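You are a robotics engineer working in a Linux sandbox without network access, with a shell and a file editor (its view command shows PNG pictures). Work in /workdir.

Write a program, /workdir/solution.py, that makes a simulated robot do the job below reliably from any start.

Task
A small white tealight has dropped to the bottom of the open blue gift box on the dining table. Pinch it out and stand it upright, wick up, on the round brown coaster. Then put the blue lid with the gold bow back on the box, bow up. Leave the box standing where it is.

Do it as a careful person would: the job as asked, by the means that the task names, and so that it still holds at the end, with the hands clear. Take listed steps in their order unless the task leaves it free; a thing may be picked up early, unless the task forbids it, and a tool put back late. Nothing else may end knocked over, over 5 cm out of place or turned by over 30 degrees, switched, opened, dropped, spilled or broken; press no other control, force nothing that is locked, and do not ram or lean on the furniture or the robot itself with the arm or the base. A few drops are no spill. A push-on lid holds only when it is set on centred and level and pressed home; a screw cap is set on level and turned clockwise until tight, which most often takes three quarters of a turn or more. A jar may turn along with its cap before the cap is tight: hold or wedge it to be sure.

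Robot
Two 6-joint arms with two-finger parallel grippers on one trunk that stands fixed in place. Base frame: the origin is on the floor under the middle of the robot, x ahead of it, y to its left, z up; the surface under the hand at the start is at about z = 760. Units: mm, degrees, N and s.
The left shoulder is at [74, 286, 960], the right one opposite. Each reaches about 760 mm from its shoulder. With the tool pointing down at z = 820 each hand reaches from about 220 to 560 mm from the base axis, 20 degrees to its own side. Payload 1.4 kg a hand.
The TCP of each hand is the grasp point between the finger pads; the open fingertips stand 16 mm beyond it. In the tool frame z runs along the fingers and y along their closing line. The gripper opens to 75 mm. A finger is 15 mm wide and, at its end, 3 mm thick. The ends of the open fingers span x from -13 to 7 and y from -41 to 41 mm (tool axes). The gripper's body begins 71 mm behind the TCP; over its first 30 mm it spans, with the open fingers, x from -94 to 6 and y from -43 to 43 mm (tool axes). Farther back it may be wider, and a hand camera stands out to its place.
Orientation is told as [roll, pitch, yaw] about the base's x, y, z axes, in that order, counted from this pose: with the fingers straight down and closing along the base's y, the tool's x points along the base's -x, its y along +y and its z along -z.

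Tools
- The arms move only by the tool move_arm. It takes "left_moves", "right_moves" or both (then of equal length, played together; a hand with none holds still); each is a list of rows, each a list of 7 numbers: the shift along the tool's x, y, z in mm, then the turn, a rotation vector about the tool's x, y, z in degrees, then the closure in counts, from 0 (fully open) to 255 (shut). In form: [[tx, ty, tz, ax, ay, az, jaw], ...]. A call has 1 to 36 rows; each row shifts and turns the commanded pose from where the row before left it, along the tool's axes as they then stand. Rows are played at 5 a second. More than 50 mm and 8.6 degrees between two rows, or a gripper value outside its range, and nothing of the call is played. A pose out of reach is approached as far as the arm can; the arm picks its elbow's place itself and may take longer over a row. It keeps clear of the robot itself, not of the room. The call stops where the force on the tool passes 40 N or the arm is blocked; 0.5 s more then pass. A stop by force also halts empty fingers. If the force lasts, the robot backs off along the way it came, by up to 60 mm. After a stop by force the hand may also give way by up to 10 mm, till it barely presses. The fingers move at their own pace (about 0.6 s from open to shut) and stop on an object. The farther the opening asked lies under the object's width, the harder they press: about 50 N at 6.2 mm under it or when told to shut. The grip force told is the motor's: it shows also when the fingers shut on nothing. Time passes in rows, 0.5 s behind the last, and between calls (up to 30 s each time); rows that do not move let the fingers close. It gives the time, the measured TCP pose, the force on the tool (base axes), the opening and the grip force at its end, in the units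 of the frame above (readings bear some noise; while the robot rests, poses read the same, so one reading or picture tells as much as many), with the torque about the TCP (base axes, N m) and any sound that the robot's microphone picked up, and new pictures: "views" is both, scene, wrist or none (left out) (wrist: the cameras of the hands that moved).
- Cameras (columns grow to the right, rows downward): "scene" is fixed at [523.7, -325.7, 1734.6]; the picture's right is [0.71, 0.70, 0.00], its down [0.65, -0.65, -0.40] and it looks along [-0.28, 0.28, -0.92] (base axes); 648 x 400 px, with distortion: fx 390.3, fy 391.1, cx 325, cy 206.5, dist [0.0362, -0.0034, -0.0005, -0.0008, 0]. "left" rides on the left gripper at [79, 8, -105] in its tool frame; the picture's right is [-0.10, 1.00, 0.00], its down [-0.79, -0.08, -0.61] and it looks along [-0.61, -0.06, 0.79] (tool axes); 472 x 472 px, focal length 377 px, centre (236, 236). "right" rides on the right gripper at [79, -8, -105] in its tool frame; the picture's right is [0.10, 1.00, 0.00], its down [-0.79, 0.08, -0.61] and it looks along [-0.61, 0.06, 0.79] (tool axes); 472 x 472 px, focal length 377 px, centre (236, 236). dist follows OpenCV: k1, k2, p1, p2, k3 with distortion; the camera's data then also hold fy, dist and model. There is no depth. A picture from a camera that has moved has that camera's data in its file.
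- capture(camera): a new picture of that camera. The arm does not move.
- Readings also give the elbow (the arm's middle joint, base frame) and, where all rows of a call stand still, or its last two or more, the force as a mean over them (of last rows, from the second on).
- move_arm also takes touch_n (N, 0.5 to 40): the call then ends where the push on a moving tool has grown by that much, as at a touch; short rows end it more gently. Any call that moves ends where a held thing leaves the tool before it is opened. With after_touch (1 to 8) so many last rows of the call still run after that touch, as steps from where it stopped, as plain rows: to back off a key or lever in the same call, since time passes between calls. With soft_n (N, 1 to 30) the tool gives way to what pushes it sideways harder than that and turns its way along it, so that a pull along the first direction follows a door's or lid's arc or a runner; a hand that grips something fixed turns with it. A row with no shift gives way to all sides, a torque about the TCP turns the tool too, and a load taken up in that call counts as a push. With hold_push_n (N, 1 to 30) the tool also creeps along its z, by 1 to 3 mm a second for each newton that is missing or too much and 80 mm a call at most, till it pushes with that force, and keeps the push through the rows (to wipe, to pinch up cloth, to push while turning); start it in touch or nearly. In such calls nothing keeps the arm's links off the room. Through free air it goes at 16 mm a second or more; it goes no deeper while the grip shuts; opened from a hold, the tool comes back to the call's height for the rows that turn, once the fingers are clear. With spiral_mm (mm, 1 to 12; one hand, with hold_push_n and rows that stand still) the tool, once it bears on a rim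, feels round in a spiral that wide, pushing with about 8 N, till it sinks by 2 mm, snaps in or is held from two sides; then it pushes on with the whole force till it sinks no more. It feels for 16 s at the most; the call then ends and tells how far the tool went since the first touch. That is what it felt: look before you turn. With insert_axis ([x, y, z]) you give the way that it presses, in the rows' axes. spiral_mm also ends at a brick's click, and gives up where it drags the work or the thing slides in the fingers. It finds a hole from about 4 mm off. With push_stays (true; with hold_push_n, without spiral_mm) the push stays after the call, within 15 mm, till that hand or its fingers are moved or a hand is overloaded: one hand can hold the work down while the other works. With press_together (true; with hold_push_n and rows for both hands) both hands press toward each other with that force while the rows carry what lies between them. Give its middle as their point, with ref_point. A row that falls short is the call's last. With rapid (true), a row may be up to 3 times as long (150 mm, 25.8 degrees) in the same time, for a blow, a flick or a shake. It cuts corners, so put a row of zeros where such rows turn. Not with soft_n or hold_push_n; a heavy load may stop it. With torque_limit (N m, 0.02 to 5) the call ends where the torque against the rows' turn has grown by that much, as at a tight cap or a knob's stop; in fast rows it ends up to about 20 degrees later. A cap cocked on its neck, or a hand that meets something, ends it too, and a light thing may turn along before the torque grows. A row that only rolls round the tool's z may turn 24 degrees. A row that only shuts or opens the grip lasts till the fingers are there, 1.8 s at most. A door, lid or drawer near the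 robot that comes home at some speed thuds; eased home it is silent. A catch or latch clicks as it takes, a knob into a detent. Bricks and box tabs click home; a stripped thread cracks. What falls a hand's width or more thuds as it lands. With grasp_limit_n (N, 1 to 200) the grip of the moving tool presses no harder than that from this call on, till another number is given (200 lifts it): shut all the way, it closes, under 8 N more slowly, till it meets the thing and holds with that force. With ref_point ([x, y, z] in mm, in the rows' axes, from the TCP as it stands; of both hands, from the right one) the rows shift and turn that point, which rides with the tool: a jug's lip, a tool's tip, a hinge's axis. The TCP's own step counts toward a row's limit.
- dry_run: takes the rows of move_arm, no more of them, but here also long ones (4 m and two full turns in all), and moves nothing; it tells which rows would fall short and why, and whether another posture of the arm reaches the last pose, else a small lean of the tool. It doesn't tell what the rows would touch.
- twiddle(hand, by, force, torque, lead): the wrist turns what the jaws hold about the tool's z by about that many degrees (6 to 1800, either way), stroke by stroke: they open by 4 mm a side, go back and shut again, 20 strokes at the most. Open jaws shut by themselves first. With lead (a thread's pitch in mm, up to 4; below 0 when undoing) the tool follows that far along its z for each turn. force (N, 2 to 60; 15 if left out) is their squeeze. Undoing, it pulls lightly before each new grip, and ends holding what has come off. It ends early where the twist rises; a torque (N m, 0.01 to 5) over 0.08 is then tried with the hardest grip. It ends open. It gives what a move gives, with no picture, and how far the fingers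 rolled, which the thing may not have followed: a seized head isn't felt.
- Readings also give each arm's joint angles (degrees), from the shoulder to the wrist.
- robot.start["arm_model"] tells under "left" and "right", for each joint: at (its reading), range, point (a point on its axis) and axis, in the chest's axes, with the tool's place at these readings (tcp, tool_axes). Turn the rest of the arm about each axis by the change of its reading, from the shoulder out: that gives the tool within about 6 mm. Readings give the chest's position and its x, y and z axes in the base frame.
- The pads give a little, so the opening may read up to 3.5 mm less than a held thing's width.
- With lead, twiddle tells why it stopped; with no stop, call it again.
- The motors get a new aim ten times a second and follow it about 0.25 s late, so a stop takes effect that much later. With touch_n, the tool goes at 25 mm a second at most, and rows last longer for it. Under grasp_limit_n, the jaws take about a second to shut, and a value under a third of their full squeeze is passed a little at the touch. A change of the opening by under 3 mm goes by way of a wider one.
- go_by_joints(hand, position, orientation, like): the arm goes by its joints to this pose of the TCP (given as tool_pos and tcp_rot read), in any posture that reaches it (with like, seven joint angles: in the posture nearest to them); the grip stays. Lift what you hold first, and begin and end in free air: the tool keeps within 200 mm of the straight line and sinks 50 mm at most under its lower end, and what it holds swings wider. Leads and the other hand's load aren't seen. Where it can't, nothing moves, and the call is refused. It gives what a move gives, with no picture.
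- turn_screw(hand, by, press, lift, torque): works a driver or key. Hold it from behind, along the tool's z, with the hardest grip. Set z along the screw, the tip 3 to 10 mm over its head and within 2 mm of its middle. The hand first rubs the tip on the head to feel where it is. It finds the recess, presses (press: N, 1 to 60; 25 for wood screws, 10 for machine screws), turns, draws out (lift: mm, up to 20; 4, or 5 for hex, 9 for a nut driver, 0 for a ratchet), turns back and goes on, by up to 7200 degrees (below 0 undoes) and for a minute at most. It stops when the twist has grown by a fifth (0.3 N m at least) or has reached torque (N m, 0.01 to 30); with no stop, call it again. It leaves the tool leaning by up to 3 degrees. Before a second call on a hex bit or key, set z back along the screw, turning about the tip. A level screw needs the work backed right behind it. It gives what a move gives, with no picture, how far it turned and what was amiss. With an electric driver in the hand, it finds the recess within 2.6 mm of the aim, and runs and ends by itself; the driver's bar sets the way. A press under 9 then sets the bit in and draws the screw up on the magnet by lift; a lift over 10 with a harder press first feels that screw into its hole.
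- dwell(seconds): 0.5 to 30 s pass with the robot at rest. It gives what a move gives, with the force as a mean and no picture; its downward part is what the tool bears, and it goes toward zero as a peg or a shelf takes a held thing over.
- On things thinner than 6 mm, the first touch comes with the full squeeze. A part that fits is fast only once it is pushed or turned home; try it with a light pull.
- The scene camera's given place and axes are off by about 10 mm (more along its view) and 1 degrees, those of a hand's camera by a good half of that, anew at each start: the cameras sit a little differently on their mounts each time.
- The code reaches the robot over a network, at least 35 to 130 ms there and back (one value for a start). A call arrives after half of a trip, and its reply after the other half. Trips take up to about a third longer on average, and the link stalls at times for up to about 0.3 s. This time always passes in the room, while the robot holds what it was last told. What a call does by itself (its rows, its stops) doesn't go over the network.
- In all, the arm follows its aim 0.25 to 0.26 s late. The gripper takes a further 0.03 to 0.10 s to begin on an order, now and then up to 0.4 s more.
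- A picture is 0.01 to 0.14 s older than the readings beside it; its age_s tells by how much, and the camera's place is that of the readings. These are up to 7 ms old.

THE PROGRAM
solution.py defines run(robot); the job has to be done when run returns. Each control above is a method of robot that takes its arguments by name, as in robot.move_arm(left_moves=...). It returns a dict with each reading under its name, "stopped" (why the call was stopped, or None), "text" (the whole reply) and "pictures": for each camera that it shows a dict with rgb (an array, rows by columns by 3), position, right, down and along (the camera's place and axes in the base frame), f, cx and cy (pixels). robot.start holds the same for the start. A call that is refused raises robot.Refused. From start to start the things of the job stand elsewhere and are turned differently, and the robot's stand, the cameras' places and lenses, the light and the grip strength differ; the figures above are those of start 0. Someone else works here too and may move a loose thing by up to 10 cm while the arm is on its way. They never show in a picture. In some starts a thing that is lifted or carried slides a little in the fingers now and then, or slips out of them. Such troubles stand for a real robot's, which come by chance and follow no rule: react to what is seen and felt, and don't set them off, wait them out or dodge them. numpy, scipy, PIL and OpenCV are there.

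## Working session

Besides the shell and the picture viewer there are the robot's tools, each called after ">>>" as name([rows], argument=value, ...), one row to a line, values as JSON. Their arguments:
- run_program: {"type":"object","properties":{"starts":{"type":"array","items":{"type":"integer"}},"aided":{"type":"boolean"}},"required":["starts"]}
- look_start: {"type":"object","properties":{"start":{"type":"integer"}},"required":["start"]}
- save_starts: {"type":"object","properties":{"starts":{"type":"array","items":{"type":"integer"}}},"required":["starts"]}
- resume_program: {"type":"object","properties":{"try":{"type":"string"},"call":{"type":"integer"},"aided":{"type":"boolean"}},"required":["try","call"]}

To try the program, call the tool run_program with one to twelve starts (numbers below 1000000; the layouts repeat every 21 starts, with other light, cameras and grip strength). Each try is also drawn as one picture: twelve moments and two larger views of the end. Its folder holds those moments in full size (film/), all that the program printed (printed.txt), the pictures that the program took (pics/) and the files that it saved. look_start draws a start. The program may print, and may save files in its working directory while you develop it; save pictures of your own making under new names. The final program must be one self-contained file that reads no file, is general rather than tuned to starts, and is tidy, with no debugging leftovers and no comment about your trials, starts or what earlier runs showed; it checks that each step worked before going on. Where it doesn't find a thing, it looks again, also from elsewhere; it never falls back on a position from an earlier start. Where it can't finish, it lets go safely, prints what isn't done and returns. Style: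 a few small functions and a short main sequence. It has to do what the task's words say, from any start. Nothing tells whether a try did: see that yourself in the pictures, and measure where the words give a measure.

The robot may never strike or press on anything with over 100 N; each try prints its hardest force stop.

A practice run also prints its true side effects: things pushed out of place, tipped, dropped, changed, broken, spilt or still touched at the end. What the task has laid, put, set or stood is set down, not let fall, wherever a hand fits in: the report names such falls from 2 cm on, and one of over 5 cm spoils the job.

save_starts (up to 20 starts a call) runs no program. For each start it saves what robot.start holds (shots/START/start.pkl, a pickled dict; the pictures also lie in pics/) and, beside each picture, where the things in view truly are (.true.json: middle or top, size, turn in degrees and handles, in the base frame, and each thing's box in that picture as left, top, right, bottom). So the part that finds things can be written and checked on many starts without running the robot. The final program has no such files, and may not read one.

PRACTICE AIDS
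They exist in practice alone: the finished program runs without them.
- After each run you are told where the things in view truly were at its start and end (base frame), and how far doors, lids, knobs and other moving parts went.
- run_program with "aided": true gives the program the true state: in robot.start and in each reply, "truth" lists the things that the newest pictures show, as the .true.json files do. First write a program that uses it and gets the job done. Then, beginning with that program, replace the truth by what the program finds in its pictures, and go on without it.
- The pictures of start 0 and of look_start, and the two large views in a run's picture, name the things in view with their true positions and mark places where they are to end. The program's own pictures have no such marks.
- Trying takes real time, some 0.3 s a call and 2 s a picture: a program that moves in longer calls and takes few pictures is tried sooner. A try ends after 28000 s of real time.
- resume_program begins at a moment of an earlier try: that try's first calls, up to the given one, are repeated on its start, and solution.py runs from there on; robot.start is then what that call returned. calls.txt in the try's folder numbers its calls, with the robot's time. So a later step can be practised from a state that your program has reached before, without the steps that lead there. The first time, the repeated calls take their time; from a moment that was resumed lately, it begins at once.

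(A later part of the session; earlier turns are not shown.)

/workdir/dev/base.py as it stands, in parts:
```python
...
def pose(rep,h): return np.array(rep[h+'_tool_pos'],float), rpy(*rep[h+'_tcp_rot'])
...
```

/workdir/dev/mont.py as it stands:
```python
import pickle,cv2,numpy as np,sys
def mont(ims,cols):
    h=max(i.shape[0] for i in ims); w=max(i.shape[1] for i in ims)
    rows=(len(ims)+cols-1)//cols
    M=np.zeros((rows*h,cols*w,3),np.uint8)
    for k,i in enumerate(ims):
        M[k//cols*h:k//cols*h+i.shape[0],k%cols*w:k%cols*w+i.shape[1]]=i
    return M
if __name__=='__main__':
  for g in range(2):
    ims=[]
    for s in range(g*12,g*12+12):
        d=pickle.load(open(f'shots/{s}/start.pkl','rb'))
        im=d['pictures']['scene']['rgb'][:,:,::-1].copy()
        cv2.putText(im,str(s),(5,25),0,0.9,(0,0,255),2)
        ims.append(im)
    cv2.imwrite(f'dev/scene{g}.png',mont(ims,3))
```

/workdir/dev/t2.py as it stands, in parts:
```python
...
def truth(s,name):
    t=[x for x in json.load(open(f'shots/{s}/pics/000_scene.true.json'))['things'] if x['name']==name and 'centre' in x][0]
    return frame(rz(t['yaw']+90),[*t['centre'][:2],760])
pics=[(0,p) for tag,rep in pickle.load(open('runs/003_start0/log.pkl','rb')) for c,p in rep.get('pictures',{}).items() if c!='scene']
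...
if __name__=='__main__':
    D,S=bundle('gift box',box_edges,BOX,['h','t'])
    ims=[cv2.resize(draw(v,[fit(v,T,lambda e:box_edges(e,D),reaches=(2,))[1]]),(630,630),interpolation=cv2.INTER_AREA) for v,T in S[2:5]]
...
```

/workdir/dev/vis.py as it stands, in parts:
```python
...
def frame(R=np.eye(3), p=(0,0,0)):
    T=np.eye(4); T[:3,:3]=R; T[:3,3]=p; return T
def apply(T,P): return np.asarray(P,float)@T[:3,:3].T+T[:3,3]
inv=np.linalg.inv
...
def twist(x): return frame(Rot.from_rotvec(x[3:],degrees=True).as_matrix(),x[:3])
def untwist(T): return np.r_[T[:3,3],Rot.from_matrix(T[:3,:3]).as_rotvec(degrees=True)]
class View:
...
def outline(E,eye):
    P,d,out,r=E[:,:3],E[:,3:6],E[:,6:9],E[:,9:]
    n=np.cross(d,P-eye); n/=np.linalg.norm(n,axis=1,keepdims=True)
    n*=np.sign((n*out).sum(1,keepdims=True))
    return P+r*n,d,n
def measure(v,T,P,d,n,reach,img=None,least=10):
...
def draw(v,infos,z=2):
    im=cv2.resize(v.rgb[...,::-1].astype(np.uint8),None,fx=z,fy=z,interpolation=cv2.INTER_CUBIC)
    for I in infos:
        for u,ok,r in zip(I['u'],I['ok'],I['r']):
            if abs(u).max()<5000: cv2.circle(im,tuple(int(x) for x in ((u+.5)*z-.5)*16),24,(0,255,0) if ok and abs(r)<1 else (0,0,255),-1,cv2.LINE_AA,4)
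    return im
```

View /workdir/dev/w.png

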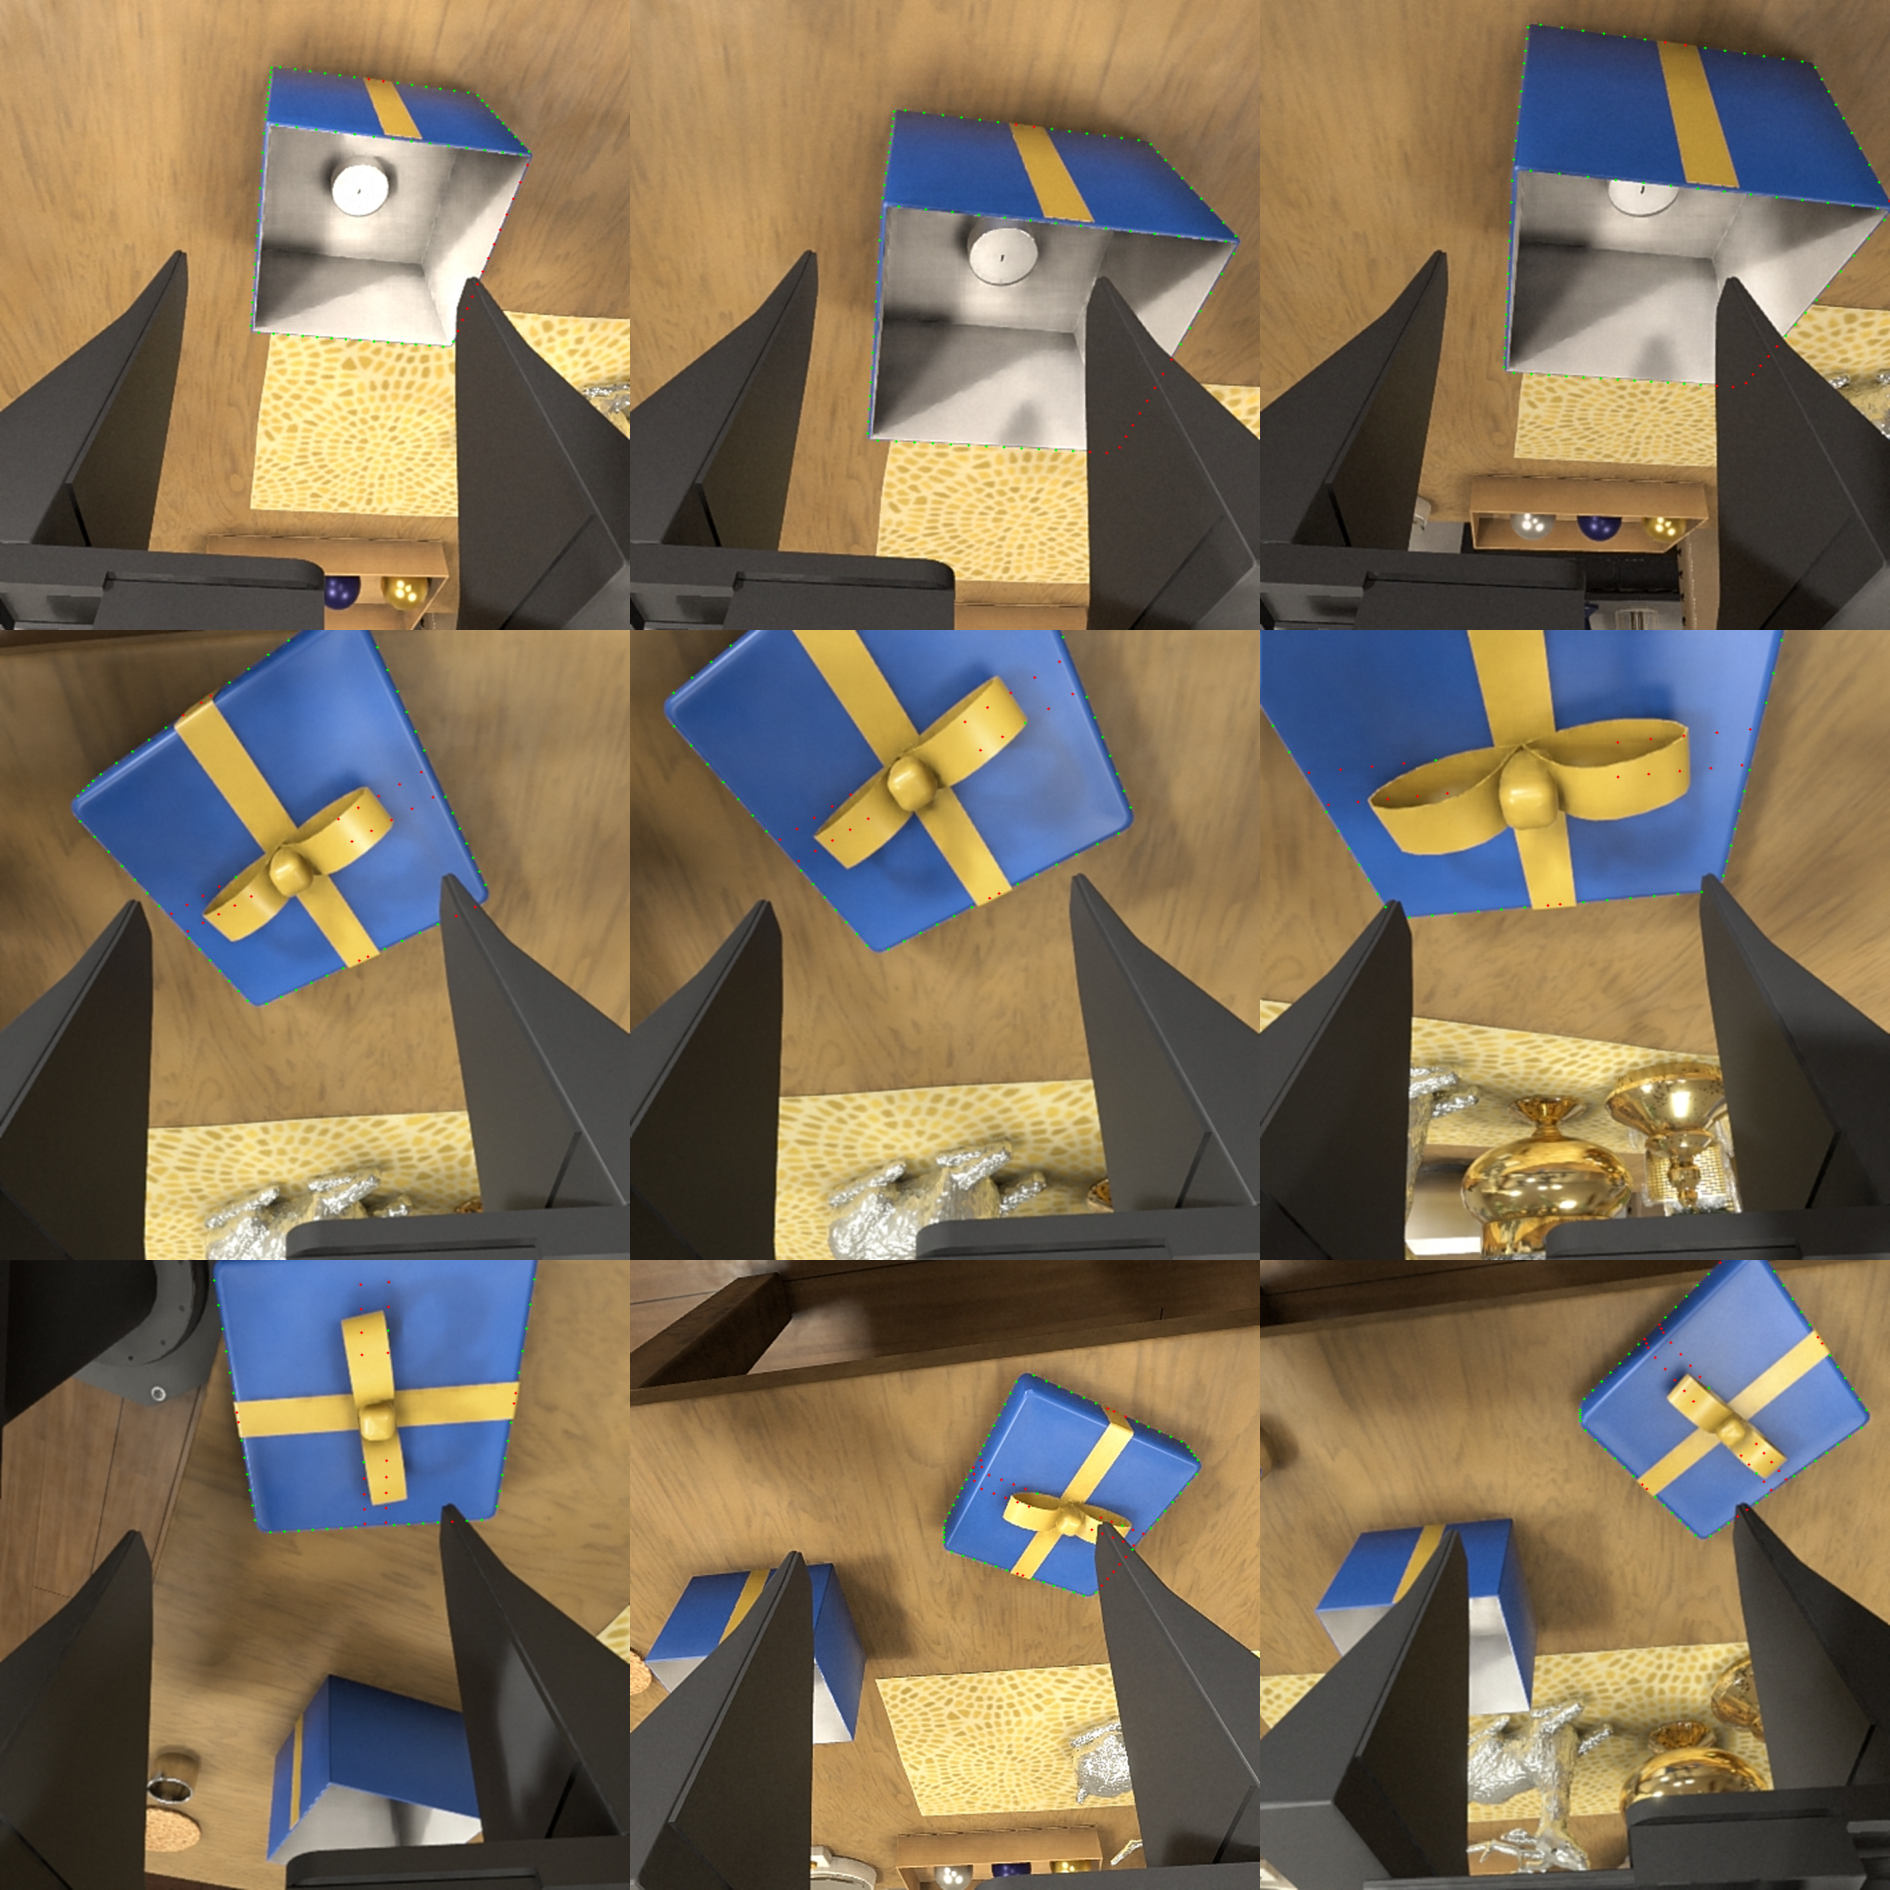

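```bash
cd /workdir; sed -i "s/rz(t\['yaw'\]+90)/rz(t['yaw']+90*(name=='gift box'))/; s/\['h','t'\]/['w','t']/" dev/t2.py; python3 dev/t2.py
cat > dev/kin.py <<'E'
import numpy as np
from scipy.spatial.transform import Rotation as Rot
class Kin:
    def __init__(s,start,hand):
        m=start['arm_model'][hand]; chest=np.array(start['chest position'])
        P=np.array(m['point'])+chest; A=np.array(m['axis']); q=np.array(m['at'])
        R=np.array(m['tool_axes']).T; tcp=np.array(m['tcp'])+chest
        s.side=-A[0,2]; s.base=np.r_[P[0,:2],P[1,2]]; s.off=np.linalg.norm(P[1]-s.base)
        s.l=np.linalg.norm(P[3]-P[1]),np.linalg.norm(P[4]-P[3])
        W=P[5]+A[5]*((P[6]-P[5])@A[5]); s.hand=np.linalg.norm(W-P[4]); s.W=R.T@(W-tcp)
        s.bend=q[3]-np.degrees(np.arccos((P[3]-P[1])@(P[4]-P[3])/s.l[0]/s.l[1]))
        s.range=np.array(m['range'])[[0,1,3,4,5,6]]
    def solve(s,p,R):
        W=p+R@s.W-s.base; a=np.arctan2(W[1],W[0]); L=Rot.from_euler('z',-a).as_matrix()@R
        pitch=np.arctan2(L[0,2],L[2,2]); sway=np.arcsin(L[1,2])
        r=np.hypot(*W[:2])-s.off-s.hand*np.sin(pitch); z=W[2]-s.hand*np.cos(pitch)
        d=np.hypot(r,z); l1,l2=s.l
        e=np.arccos(np.clip((d*d-l1*l1-l2*l2)/(2*l1*l2),-1,1))
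        sh=np.arctan2(r,z)-np.arctan2(l2*np.sin(e),l1+l2*np.cos(e))
        roll=np.arctan2(L[1,0],L[1,1])
        q=np.degrees([-s.side*a,sh,e,0,np.pi/2-s.side*sway,s.side*roll*-1]); q[2]+=s.bend
        q[3]=np.degrees(pitch)%360-q[1]-q[2]
        return q,l1+l2-d
E
python3 - <<'E'
import sys,pickle; sys.path.insert(0,'dev')
from base import *; from kin import *
np.set_printoptions(precision=1,suppress=True,linewidth=200)
L=pickle.load(open('runs/003_start0/log.pkl','rb'))
for h in ['left','right']:
    k=Kin(L[0][1],h); print(vars(k)); last=None
    for t,r in L:
        if h+'_tool_pos' in r and (last is None or abs(np.array(r[h+'_joint angles'])-last).max()>3):
            last=np.array(r[h+'_joint angles']); print(k.solve(*pose(r,h)),last)
E
```

```text
gift box 50
[0.75 0.29] {'w': 64.55, 'h': 97.0, 't': 0.57, 'rb': 8.0} [0.03 0.03]
[0.75 0.26] {'w': 64.51, 'h': 97.0, 't': 0.53, 'rb': 8.0} [0.03 0.03]
[0.75 0.27] {'w': 64.5, 'h': 97.0, 't': 0.51, 'rb': 8.0} [0.03 0.03]
[0.74 0.27] {'w': 64.49, 'h': 97.0, 't': 0.5, 'rb': 8.0} [0.03 0.03]
[0.74 0.27] {'w': 64.49, 'h': 97.0, 't': 0.5, 'rb': 8.0} [0.03 0.03]
box lid 31
[0.76 0.49] {'w': 69.2, 'h': 29.71, 'r': 2.41, 'rc': 5.88, 'rb': 9.17, 'e': 0.58} [0.13 0.17 0.16 0.01 0.05]
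[0.91 0.16] {'w': 69.2, 'h': 29.75, 'r': 2.43, 'rc': 5.93, 'rb': 9.18, 'e': 0.56} [0.12 0.17 0.15 0.01 0.05]
[0.91 0.16] {'w': 69.2, 'h': 29.75, 'r': 2.43, 'rc': 5.92, 'rb': 9.18, 'e': 0.56} [0.12 0.17 0.15 0.01 0.05]
[0.91 0.17] {'w': 69.2, 'h': 29.73, 'r': 2.46, 'rc': 5.93, 'rb': 9.18, 'e': 0.54} [0.12 0.17 0.16 0.01 0.05]
[0.91 0.17] {'w': 69.2, 'h': 29.72, 'r': 2.47, 'rc': 5.93, 'rb': 9.18, 'e': 0.54} [0.12 0.17 0.16 0.01 0.05]
{'side': np.float64(1.0), 'base': array([ 60. , 300. , 959.9]), 'off': np.float64(20.012246250733572), 'l': (np.float64(263.95480673782026), np.float64(252.21239065517773)), 'hand': np.float64(73.9941959083667), 'W': array([ -44. ,    0. , -166.3]), 'bend': np.float64(13.77054808584385), 'range': array([[-148.,  173.],
       [ -88.,  118.],
       [   2.,  175.],
       [ -88.,   88.],
       [   2.,  178.],
       [-118.,  118.]])}
(array([44.2, 17.7, 76.2, 85.7, 89.7, 43.9]), np.float64(74.59733452733684)) [44.2 17.7  0.  76.3 85.6 90.3 43.9]
(array([ 26.5,  12.2, 109. ,  58.7,  89.6,  26.7]), np.float64(168.1025274618582)) [ 26.5  12.3   0.  109.   58.7  90.3  26.7]
(array([ 23.6,  19.3, 100.2,  60.4,  89.6,  23.8]), np.float64(139.91034045285744)) [ 23.6  19.3   0.  100.3  60.3  90.4  23.8]
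(array([ 29.8,   9.8, 121.7,  38.1,  73.8,  55.1]), np.float64(212.31173300499023)) [ 29.8   9.8   0.  121.7  38.1 106.2  55.1]
(array([ 22.4,   2.4, 134.8,  18.2, 108.5, -36.2]), np.float64(261.7396026542332)) [ 22.4   2.5   0.  134.8  18.2  71.5 -36.2]
(array([ 35.4,   9.3, 101.2,  69.3,  90.1, -27.6]), np.float64(142.91758036402194)) [ 35.4   9.4   0.  101.1  69.3  89.9 -27.7]
(array([ 21.7,  14.4,  88.5,  57. , 130.3, -60.5]), np.float64(105.8122258110219)) [ 21.7  14.3   0.   88.5  57.   49.7 -60.5]
{'side': np.float64(-1.0), 'base': array([  60. , -300. ,  959.9]), 'off': np.float64(19.961212388028944), 'l': (np.float64(263.99357946738036), np.float64(252.20448053117534)), 'hand': np.float64(73.9762967427387), 'W': array([ -44. ,    0.1, -166.3]), 'bend': np.float64(13.77171230829444), 'range': array([[-148.,  173.],
       [ -88.,  118.],
       [   2.,  175.],
       [ -88.,   88.],
       [   2.,  178.],
       [-118.,  118.]])}
(array([13.5, 10. , 86.2, 83.9, 90.4, 13.5]), np.float64(99.53671271386071)) [13.5 10.   0.  86.2 83.9 89.6 13.4]
(array([18. , 31.8, 59.9, 87.9, 90.4, 17.9]), np.float64(41.25363229701634)) [18.  31.8  0.  60.  87.8 89.6 17.9]
(array([18.3, 31.3, 79.1, 69.3, 90.4, 18.1]), np.float64(81.65817256281173)) [18.2 31.4  0.  79.1 69.3 89.6 18. ]
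(array([20.3, 18.4, 97.7, 50. , 85.6, 19.6]), np.float64(132.2201520519116)) [20.2 18.3  0.  97.7 49.9 94.4 19.5]
(array([18.3, 29.6, 69.5, 70.9, 86.7, 18.1]), np.float64(59.78358729670941)) [18.3 29.5  0.  69.6 70.9 93.3 18.1]
(array([16.9, 13.8, 92.8, 73.3, 89.8, 16.7]), np.float64(117.89522584872691)) [16.9 13.8  0.  92.8 73.3 90.2 16.8]
(array([ 26.8,   8.2,  99.6,  72.2,  90. , -62.8]), np.float64(138.03597490844027)) [ 26.8   8.2   0.   99.6  72.2  89.9 -62.8]
```

```bash
cd /workdir; sed -i 's/np.pi\/2-s.side\*sway/np.pi\/2+s.side*sway/' dev/kin.py; sed -i 's/^BOX=.*/BOX=dict(w=64.5,h=97.,t=0.5,rb=8.)/; s/^LID=.*/LID=dict(w=69.2,h=29.7,r=2.5,rc=5.9,rb=9.2,e=0.55)/' dev/vis.py; python3 - <<'E'
import sys,glob; sys.path.insert(0,'dev')
from mont import *
ims=[]
for s,c in [(0,'left'),(1,'left'),(3,'left'),(0,'right'),(10,'right'),(9,'right')]:
    d=pickle.load(open(f'shots/{s}/start.pkl','rb'))
    im=d['pictures'][c]['rgb'][160:290,:,::-1]; im=((im/255.)**0.7*255).astype(np.uint8)
    for x in (50,290): ims.append(cv2.resize(im[:,x:x+120],None,fx=4,fy=4,interpolation=cv2.INTER_CUBIC))
cv2.imwrite('dev/w.png',mont(ims,4))
E
```

```text
(no output)
```

View /workdir/dev/w.png

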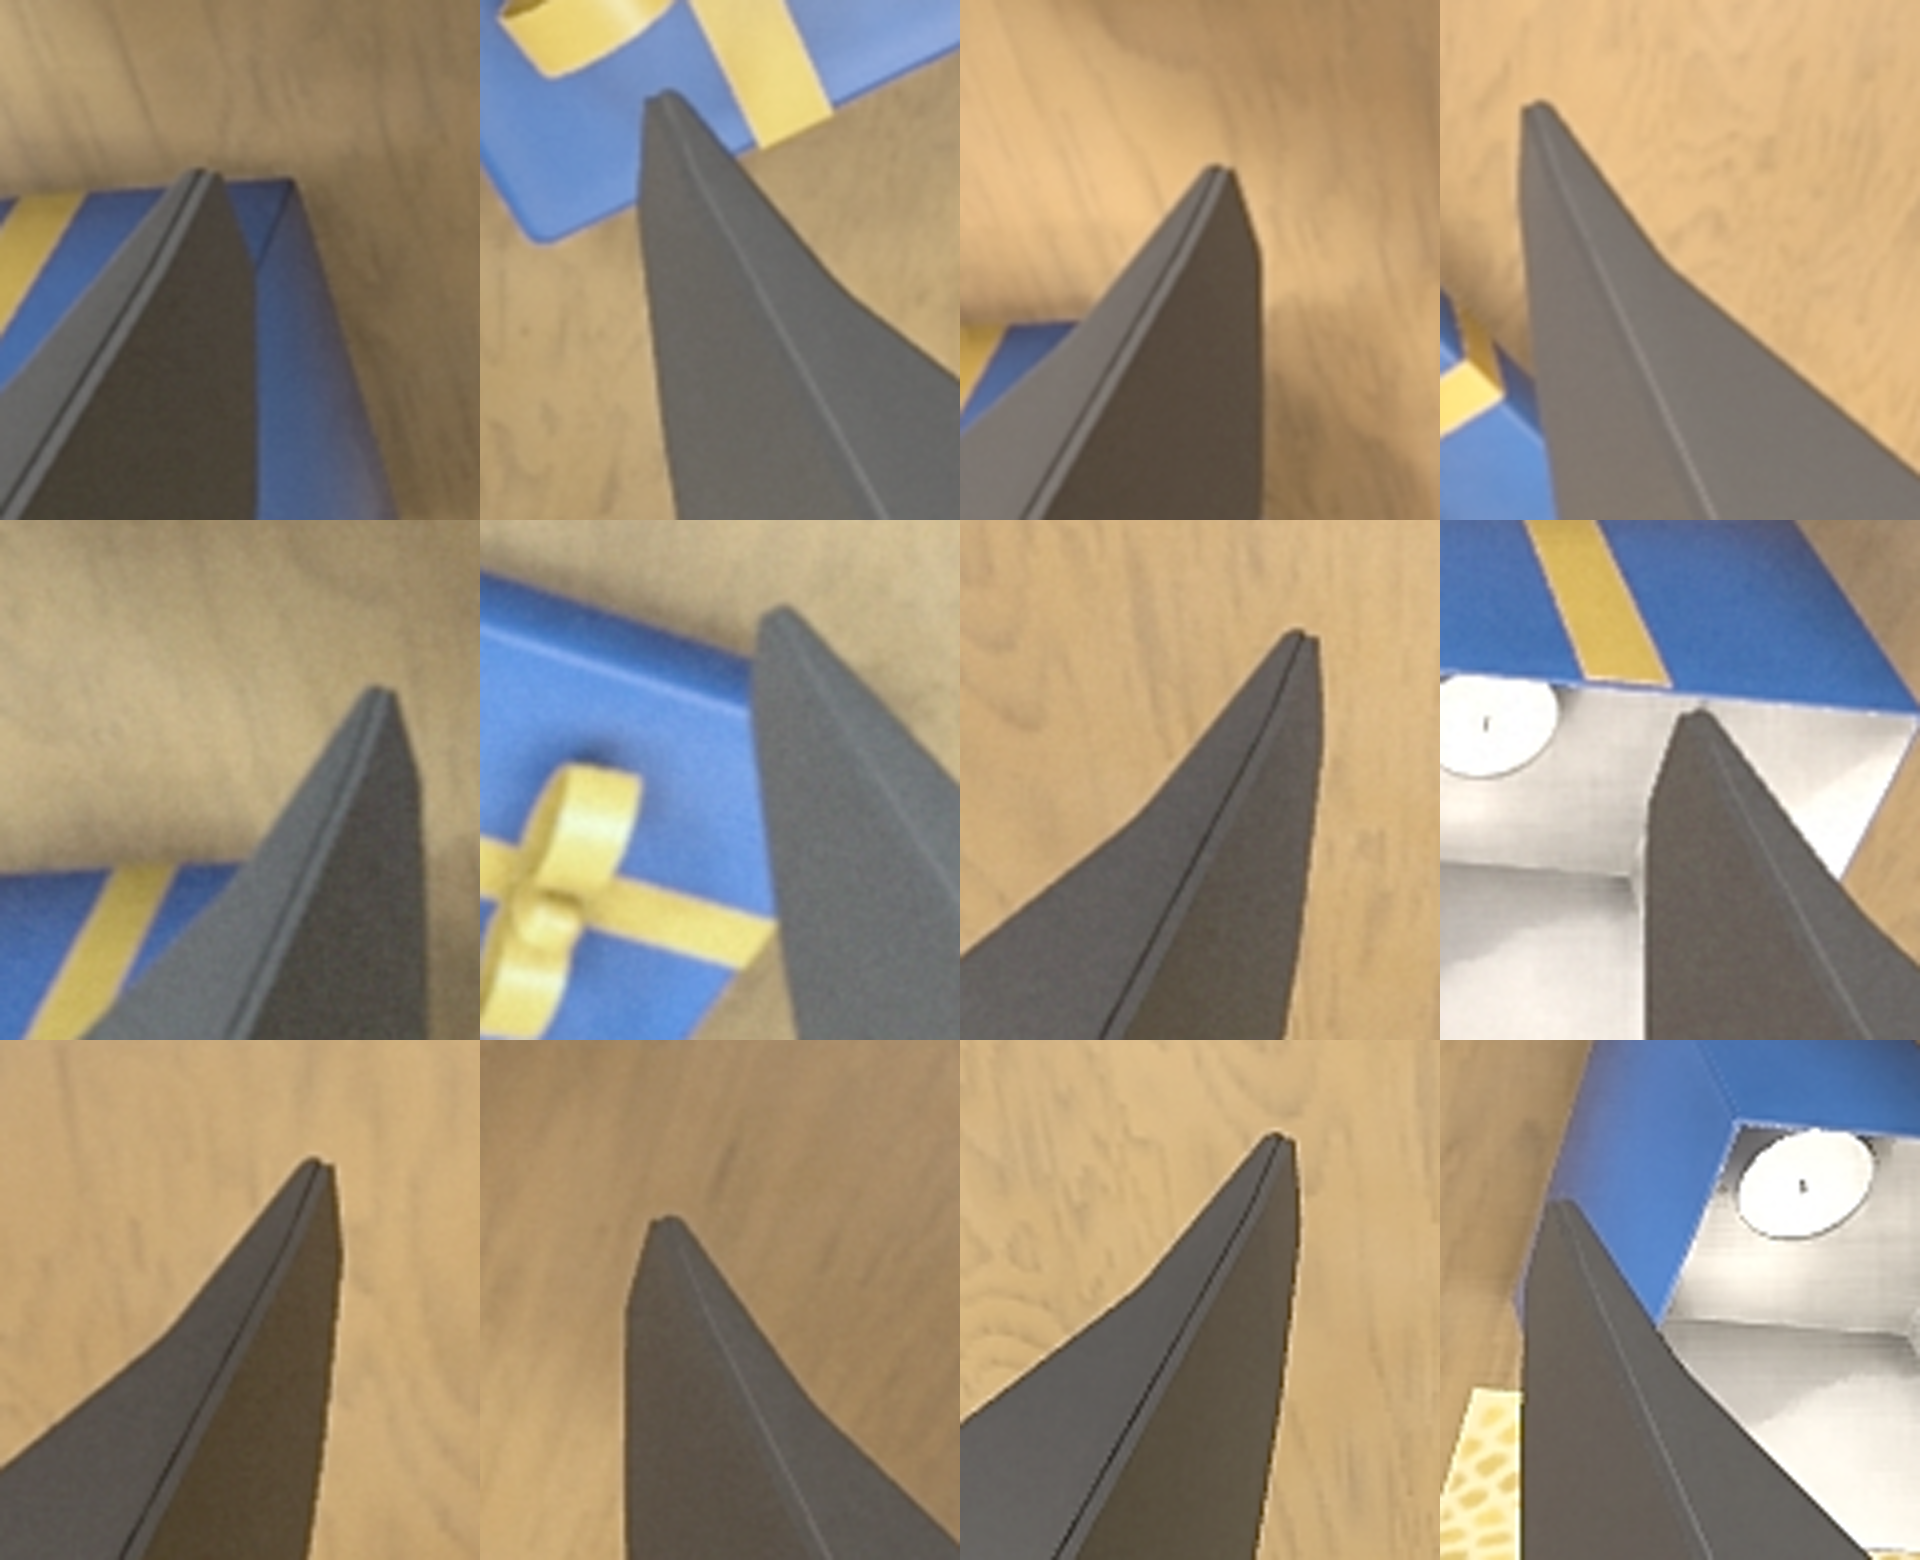

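```bash
cd /workdir; cat > dev/t3.py <<'E'
import sys,glob,json; sys.path.insert(0,'dev')
from mont import *
from base import *
from vis import *
import vis
np.set_printoptions(precision=2,suppress=True,linewidth=200)
S=[]
for s in range(40):
    d=pickle.load(open(f'shots/{s}/start.pkl','rb'))
    for c in ('left','right'):
        v=View(d['pictures'][c]); v.blue=-v.rgb.max(2); p,R=pose(d,c); S.append([v,inv(v.T)@frame(R,p),c])
NOM={c:(lambda Ts:frame(Rot.from_matrix([T[:3,:3] for T in Ts]).mean().as_matrix(),np.mean([T[:3,3] for T in Ts],0)))([T for v,T,h in S if h==c]) for c in ('left','right')}
for c in NOM: print(inv(NOM[c]))
v,T,_=S[21]; Ti=inv(T)
def back(u,ax,val):
    d=Ti[:3,:3]@np.r_[(np.array(u)-v.c)/v.f,1]; o=Ti[:3,3]; return o+d*(val-o[ax])/d[ax]
for n,a,b in [('A',(133.3,191.3),(332.8,205.5)),('D',(128.3,189.3),(338,204)),('B',(135.8,213.8),(326.3,227.5)),('C',(130,289.8),(326.8,300)),('E',(91.3,233.8),(375,252.5)),('F',(50,267),(410,286))]:
    if n in 'ABC': print(n,back(a,1,-37.5),back(b,1,37.5))
    else: print(n,back(a,0,4),back(b,0,4))
E
python3 dev/t3.py
```

```text
[[  -0.1    -0.79   -0.61   79.31]
 [   1.     -0.08   -0.06    7.86]
 [   0.     -0.61    0.79 -104.62]
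 [   0.      0.      0.      1.  ]]
[[   0.1    -0.79   -0.61   79.27]
 [   1.      0.08    0.06   -7.7 ]
 [   0.     -0.61    0.79 -105.1 ]
 [   0.      0.      0.      1.  ]]
A [  5.66 -37.5   12.89] [ 4.37 37.5  16.62]
D [  4.   -40.24  16.62] [ 4.   40.09 18.64]
B [ -5.04 -37.5   13.99] [-6.03 37.5  16.39]
C [-28.23 -37.5   -3.7 ] [-23.33  37.5   -6.72]
E [  4.   -45.51 -11.32] [ 4.   46.33 -9.85]
F [  4.   -52.06 -27.35] [  4.    52.68 -24.69]
```

```bash
cd /workdir; cat >> dev/t3.py <<'E'
D=dict(ax=5.,bx=-5.5,az=16.,bz=16.,cx=-26.,cz=-5.,cy=37.5,dy=40.,dz=16.5,dx=4.,ey=46.,ez=-10.,ex=4.,fy=52.5,fz=-26.,fx=4.,iy=37.5)
def fing(eye,D):
    E=[]
    for g in (-1,1):
        A=np.array([D['ax'],g*D['iy'],D['az']]);B=[D['bx'],g*D['iy'],D['bz']];C=[D['cx'],g*D['cy'],D['cz']]
        d=np.array([D['dx'],g*D['dy'],D['dz']]);e=[D['ex'],g*D['ey'],D['ez']];f=[D['fx'],g*D['fy'],D['fz']]
        E+=[seg(A,B,[0,-g,0],n=4,trim=.2),seg(B,C,[0,-g,0],n=10,trim=.1),seg(d,e,[0,g,0],n=10,trim=.1),seg(e,f,[0,g,0],n=8,trim=.15)]
    return np.vstack(E)
keys=['bx','cx','cz','cy','dy','ey','ez','ex','fy','fx','ax','dx']
SIG=(8,8,8,.6,.6,.6)
def fitf(v,T,c,reaches,D):
    # prior about the camera, not the TCP
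    o=inv(NOM[c])[:3,3]
    ed=lambda eye:fing(eye,D)-np.r_[o,np.zeros(7)]
    T1,i=fit(v,T@frame(p=o),ed,sig=SIG,reaches=reaches)
    return T1@frame(p=-o),i
for x in S: x[1],i=fitf(x[0],NOM[x[2]],x[2],(30,24,16,12,8,5,3,3),D)
D0=dict(D)
for reach in (4,3,2,2,2,2):
    A=np.zeros((len(keys),)*2); b=np.zeros(len(keys)); goods=[]
    for x in S:
        v,T,c=x; o=inv(NOM[c])[:3,3]
        eye=inv(T)[:3,3]; P,d,n=outline(fing(eye,D),eye); q,m,ok,ins=measure(v,T,P,d,n,reach)
        def res(T,D):
            r=((v.pix(apply(T,outline(fing(eye,D),eye)[0]))-q)*m).sum(1)
            return np.r_[r/.3,untwist(inv(inv(NOM[c]))@inv(T))/np.array([4,4,4,.5,.5,.5])]
        r=res(T,D); J=np.stack([(res(T@twist(e*.01),D)-r)/.01 for e in np.eye(6)],1)
        K=np.stack([(res(T,{**D,k:D[k]+.001})-r)/.001 for k in keys],1)
        w=np.sqrt(np.r_[ok/(1+(r[:-6]*.3/(reach/3))**2),np.ones(6)]); goods.append((np.mean(ok&(abs(r[:-6])<3)),np.median(abs(r[:-6]))*.3))
        J*=w[:,None];K*=w[:,None];r*=w
        x[1]=T@twist(-np.linalg.pinv(J)@r)
        Pj=np.eye(len(r))-J@np.linalg.pinv(J); K=Pj@K
        A+=K.T@K; b+=K.T@r
    e0=np.array([D[k]-D0[k] for k in keys])
    dx=-np.linalg.solve(A+np.eye(len(keys))*.3,b+.3*e0)
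    for k,e in zip(keys,dx): D[k]+=e
    print(np.mean(goods,0),np.min(goods,0),{k:round(float(x),2) for k,x in D.items()})
X=np.array([untwist(inv(inv(NOM[c]))@inv(T)) for v,T,c in S]); print(X.mean(0),X.std(0),abs(X).max(0)); print(np.linalg.norm(X[:,:3],axis=1))
ims=[]
for v,T,c in S[:12]:
    T,i=fitf(v,NOM[c],c,(30,24,16,12,8,5,3,2),D); print(i['good'],i['rms'],i['sd'],apply(T,[0,0,0])); ims.append(draw(v,[i])[300:640])
cv2.imwrite('dev/w.png',mont(ims,2))
E
python3 dev/t3.py
```

```text
[[  -0.1    -0.79   -0.61   79.31]
 [   1.     -0.08   -0.06    7.86]
 [   0.     -0.61    0.79 -104.62]
 [   0.      0.      0.      1.  ]]
[[   0.1    -0.79   -0.61   79.27]
 [   1.      0.08    0.06   -7.7 ]
 [   0.     -0.61    0.79 -105.1 ]
 [   0.      0.      0.      1.  ]]
A [  5.66 -37.5   12.89] [ 4.37 37.5  16.62]
D [  4.   -40.24  16.62] [ 4.   40.09 18.64]
B [ -5.04 -37.5   13.99] [-6.03 37.5  16.39]
C [-28.23 -37.5   -3.7 ] [-23.33  37.5   -6.72]
E [  4.   -45.51 -11.32] [ 4.   46.33 -9.85]
F [  4.   -52.06 -27.35] [  4.    52.68 -24.69]
[0.82 0.26] [0.44 0.16] {'ax': 5.0, 'bx': -6.18, 'az': 16.0, 'bz': 16.0, 'cx': -25.6, 'cz': -5.38, 'cy': 37.82, 'dy': 40.38, 'dz': 16.5, 'dx': 4.95, 'ey': 45.13, 'ez': -10.38, 'ex': 5.0, 'fy': 51.65, 'fz': -26.0, 'fx': 5.03, 'iy': 37.5}
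[0.73 0.48] [0.53 0.34] {'ax': 5.0, 'bx': -6.21, 'az': 16.0, 'bz': 16.0, 'cx': -25.69, 'cz': -5.27, 'cy': 37.9, 'dy': 40.23, 'dz': 16.5, 'dx': 5.18, 'ey': 45.16, 'ez': -10.7, 'ex': 5.05, 'fy': 51.59, 'fz': -26.0, 'fx': 5.03, 'iy': 37.5}
[0.96 0.11] [0.59 0.05] {'ax': 5.0, 'bx': -6.19, 'az': 16.0, 'bz': 16.0, 'cx': -25.76, 'cz': -5.21, 'cy': 37.94, 'dy': 40.36, 'dz': 16.5, 'dx': 5.05, 'ey': 45.26, 'ez': -10.4, 'ex': 4.89, 'fy': 51.69, 'fz': -26.0, 'fx': 4.99, 'iy': 37.5}
[0.96 0.11] [0.61 0.07] {'ax': 5.0, 'bx': -6.2, 'az': 16.0, 'bz': 16.0, 'cx': -25.78, 'cz': -5.19, 'cy': 37.96, 'dy': 40.39, 'dz': 16.5, 'dx': 5.02, 'ey': 45.28, 'ez': -10.35, 'ex': 4.87, 'fy': 51.69, 'fz': -26.0, 'fx': 4.99, 'iy': 37.5}
[0.96 0.08] [0.62 0.03] {'ax': 5.0, 'bx': -6.21, 'az': 16.0, 'bz': 16.0, 'cx': -25.78, 'cz': -5.2, 'cy': 37.96, 'dy': 40.4, 'dz': 16.5, 'dx': 5.01, 'ey': 45.28, 'ez': -10.34, 'ex': 4.86, 'fy': 51.71, 'fz': -26.0, 'fx': 4.98, 'iy': 37.5}
[0.96 0.07] [0.62 0.03] {'ax': 5.0, 'bx': -6.21, 'az': 16.0, 'bz': 16.0, 'cx': -25.77, 'cz': -5.2, 'cy': 37.95, 'dy': 40.4, 'dz': 16.5, 'dx': 5.0, 'ey': 45.28, 'ez': -10.35, 'ex': 4.86, 'fy': 51.71, 'fz': -26.0, 'fx': 4.98, 'iy': 37.5}
[ 0.69  0.13  0.13 -0.    0.02  0.  ] [3.54 3.   5.91 0.38 0.33 0.39] [ 8.16  7.17 14.55  1.3   1.18  0.88]
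[ 6.84  8.84  9.53  7.25  5.33  3.99  9.4   2.02  5.95  7.94  6.11 10.72 15.49  6.52  7.68 11.27 11.76  4.04  7.02 13.48  7.24  1.84 11.97 10.02  1.52  8.12  9.12  2.8   6.98  7.88  8.45  6.84  9.09
  8.94  4.6   5.71  5.75  8.6   1.9   4.55  8.32  5.85  7.2  11.71  3.82  6.28  5.98  6.97  7.74  4.62  8.95  6.25  5.12  4.7   4.18  7.46  3.14  5.55  2.76  7.14  5.42  5.33  4.2   5.1  10.39 10.43
  2.41  5.66  6.59  4.91  2.42 14.58  8.08  7.28  5.64  8.   10.07  4.35 12.95  4.09]
0.59375 0.4409852072109751 [0.7  1.18 0.47 0.32 0.36 0.35] [ -3.62  -2.27 124.82]
1.0 0.1079717188982338 [0.31 0.8  0.25 0.18 0.17 0.26] [  3.24   0.49 123.99]
0.875 0.17860348642436202 [0.39 0.92 0.31 0.21 0.21 0.3 ] [ -8.51  -2.58 136.73]
0.953125 0.13816842940542332 [0.39 0.92 0.31 0.21 0.22 0.3 ] [ -0.52  -4.34 138.14]
1.0 0.125157964171237 [0.34 0.82 0.28 0.18 0.19 0.28] [ -5.31  -0.25 134.24]
0.90625 0.21716664819896905 [0.36 0.83 0.29 0.18 0.2  0.28] [  1.52   4.08 132.86]
0.90625 0.18206804526702128 [0.33 0.9  0.26 0.2  0.19 0.29] [  6.32  -1.54 123.85]
0.96875 0.137421889713074 [0.36 0.9  0.28 0.2  0.2  0.3 ] [  2.3   -1.99 131.41]
1.0 0.09930507982739298 [0.35 0.82 0.28 0.18 0.2  0.28] [ -3.26  -0.51 136.69]
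1.0 0.10979466636629744 [0.34 0.81 0.27 0.18 0.19 0.27] [ -7.23   0.5  134.59]
0.890625 0.1745758957509126 [0.44 1.01 0.33 0.22 0.24 0.34] [ -2.17  -2.89 137.21]
1.0 0.14391769223874226 [0.32 0.78 0.25 0.17 0.18 0.27] [  6.24   4.91 124.96]
```

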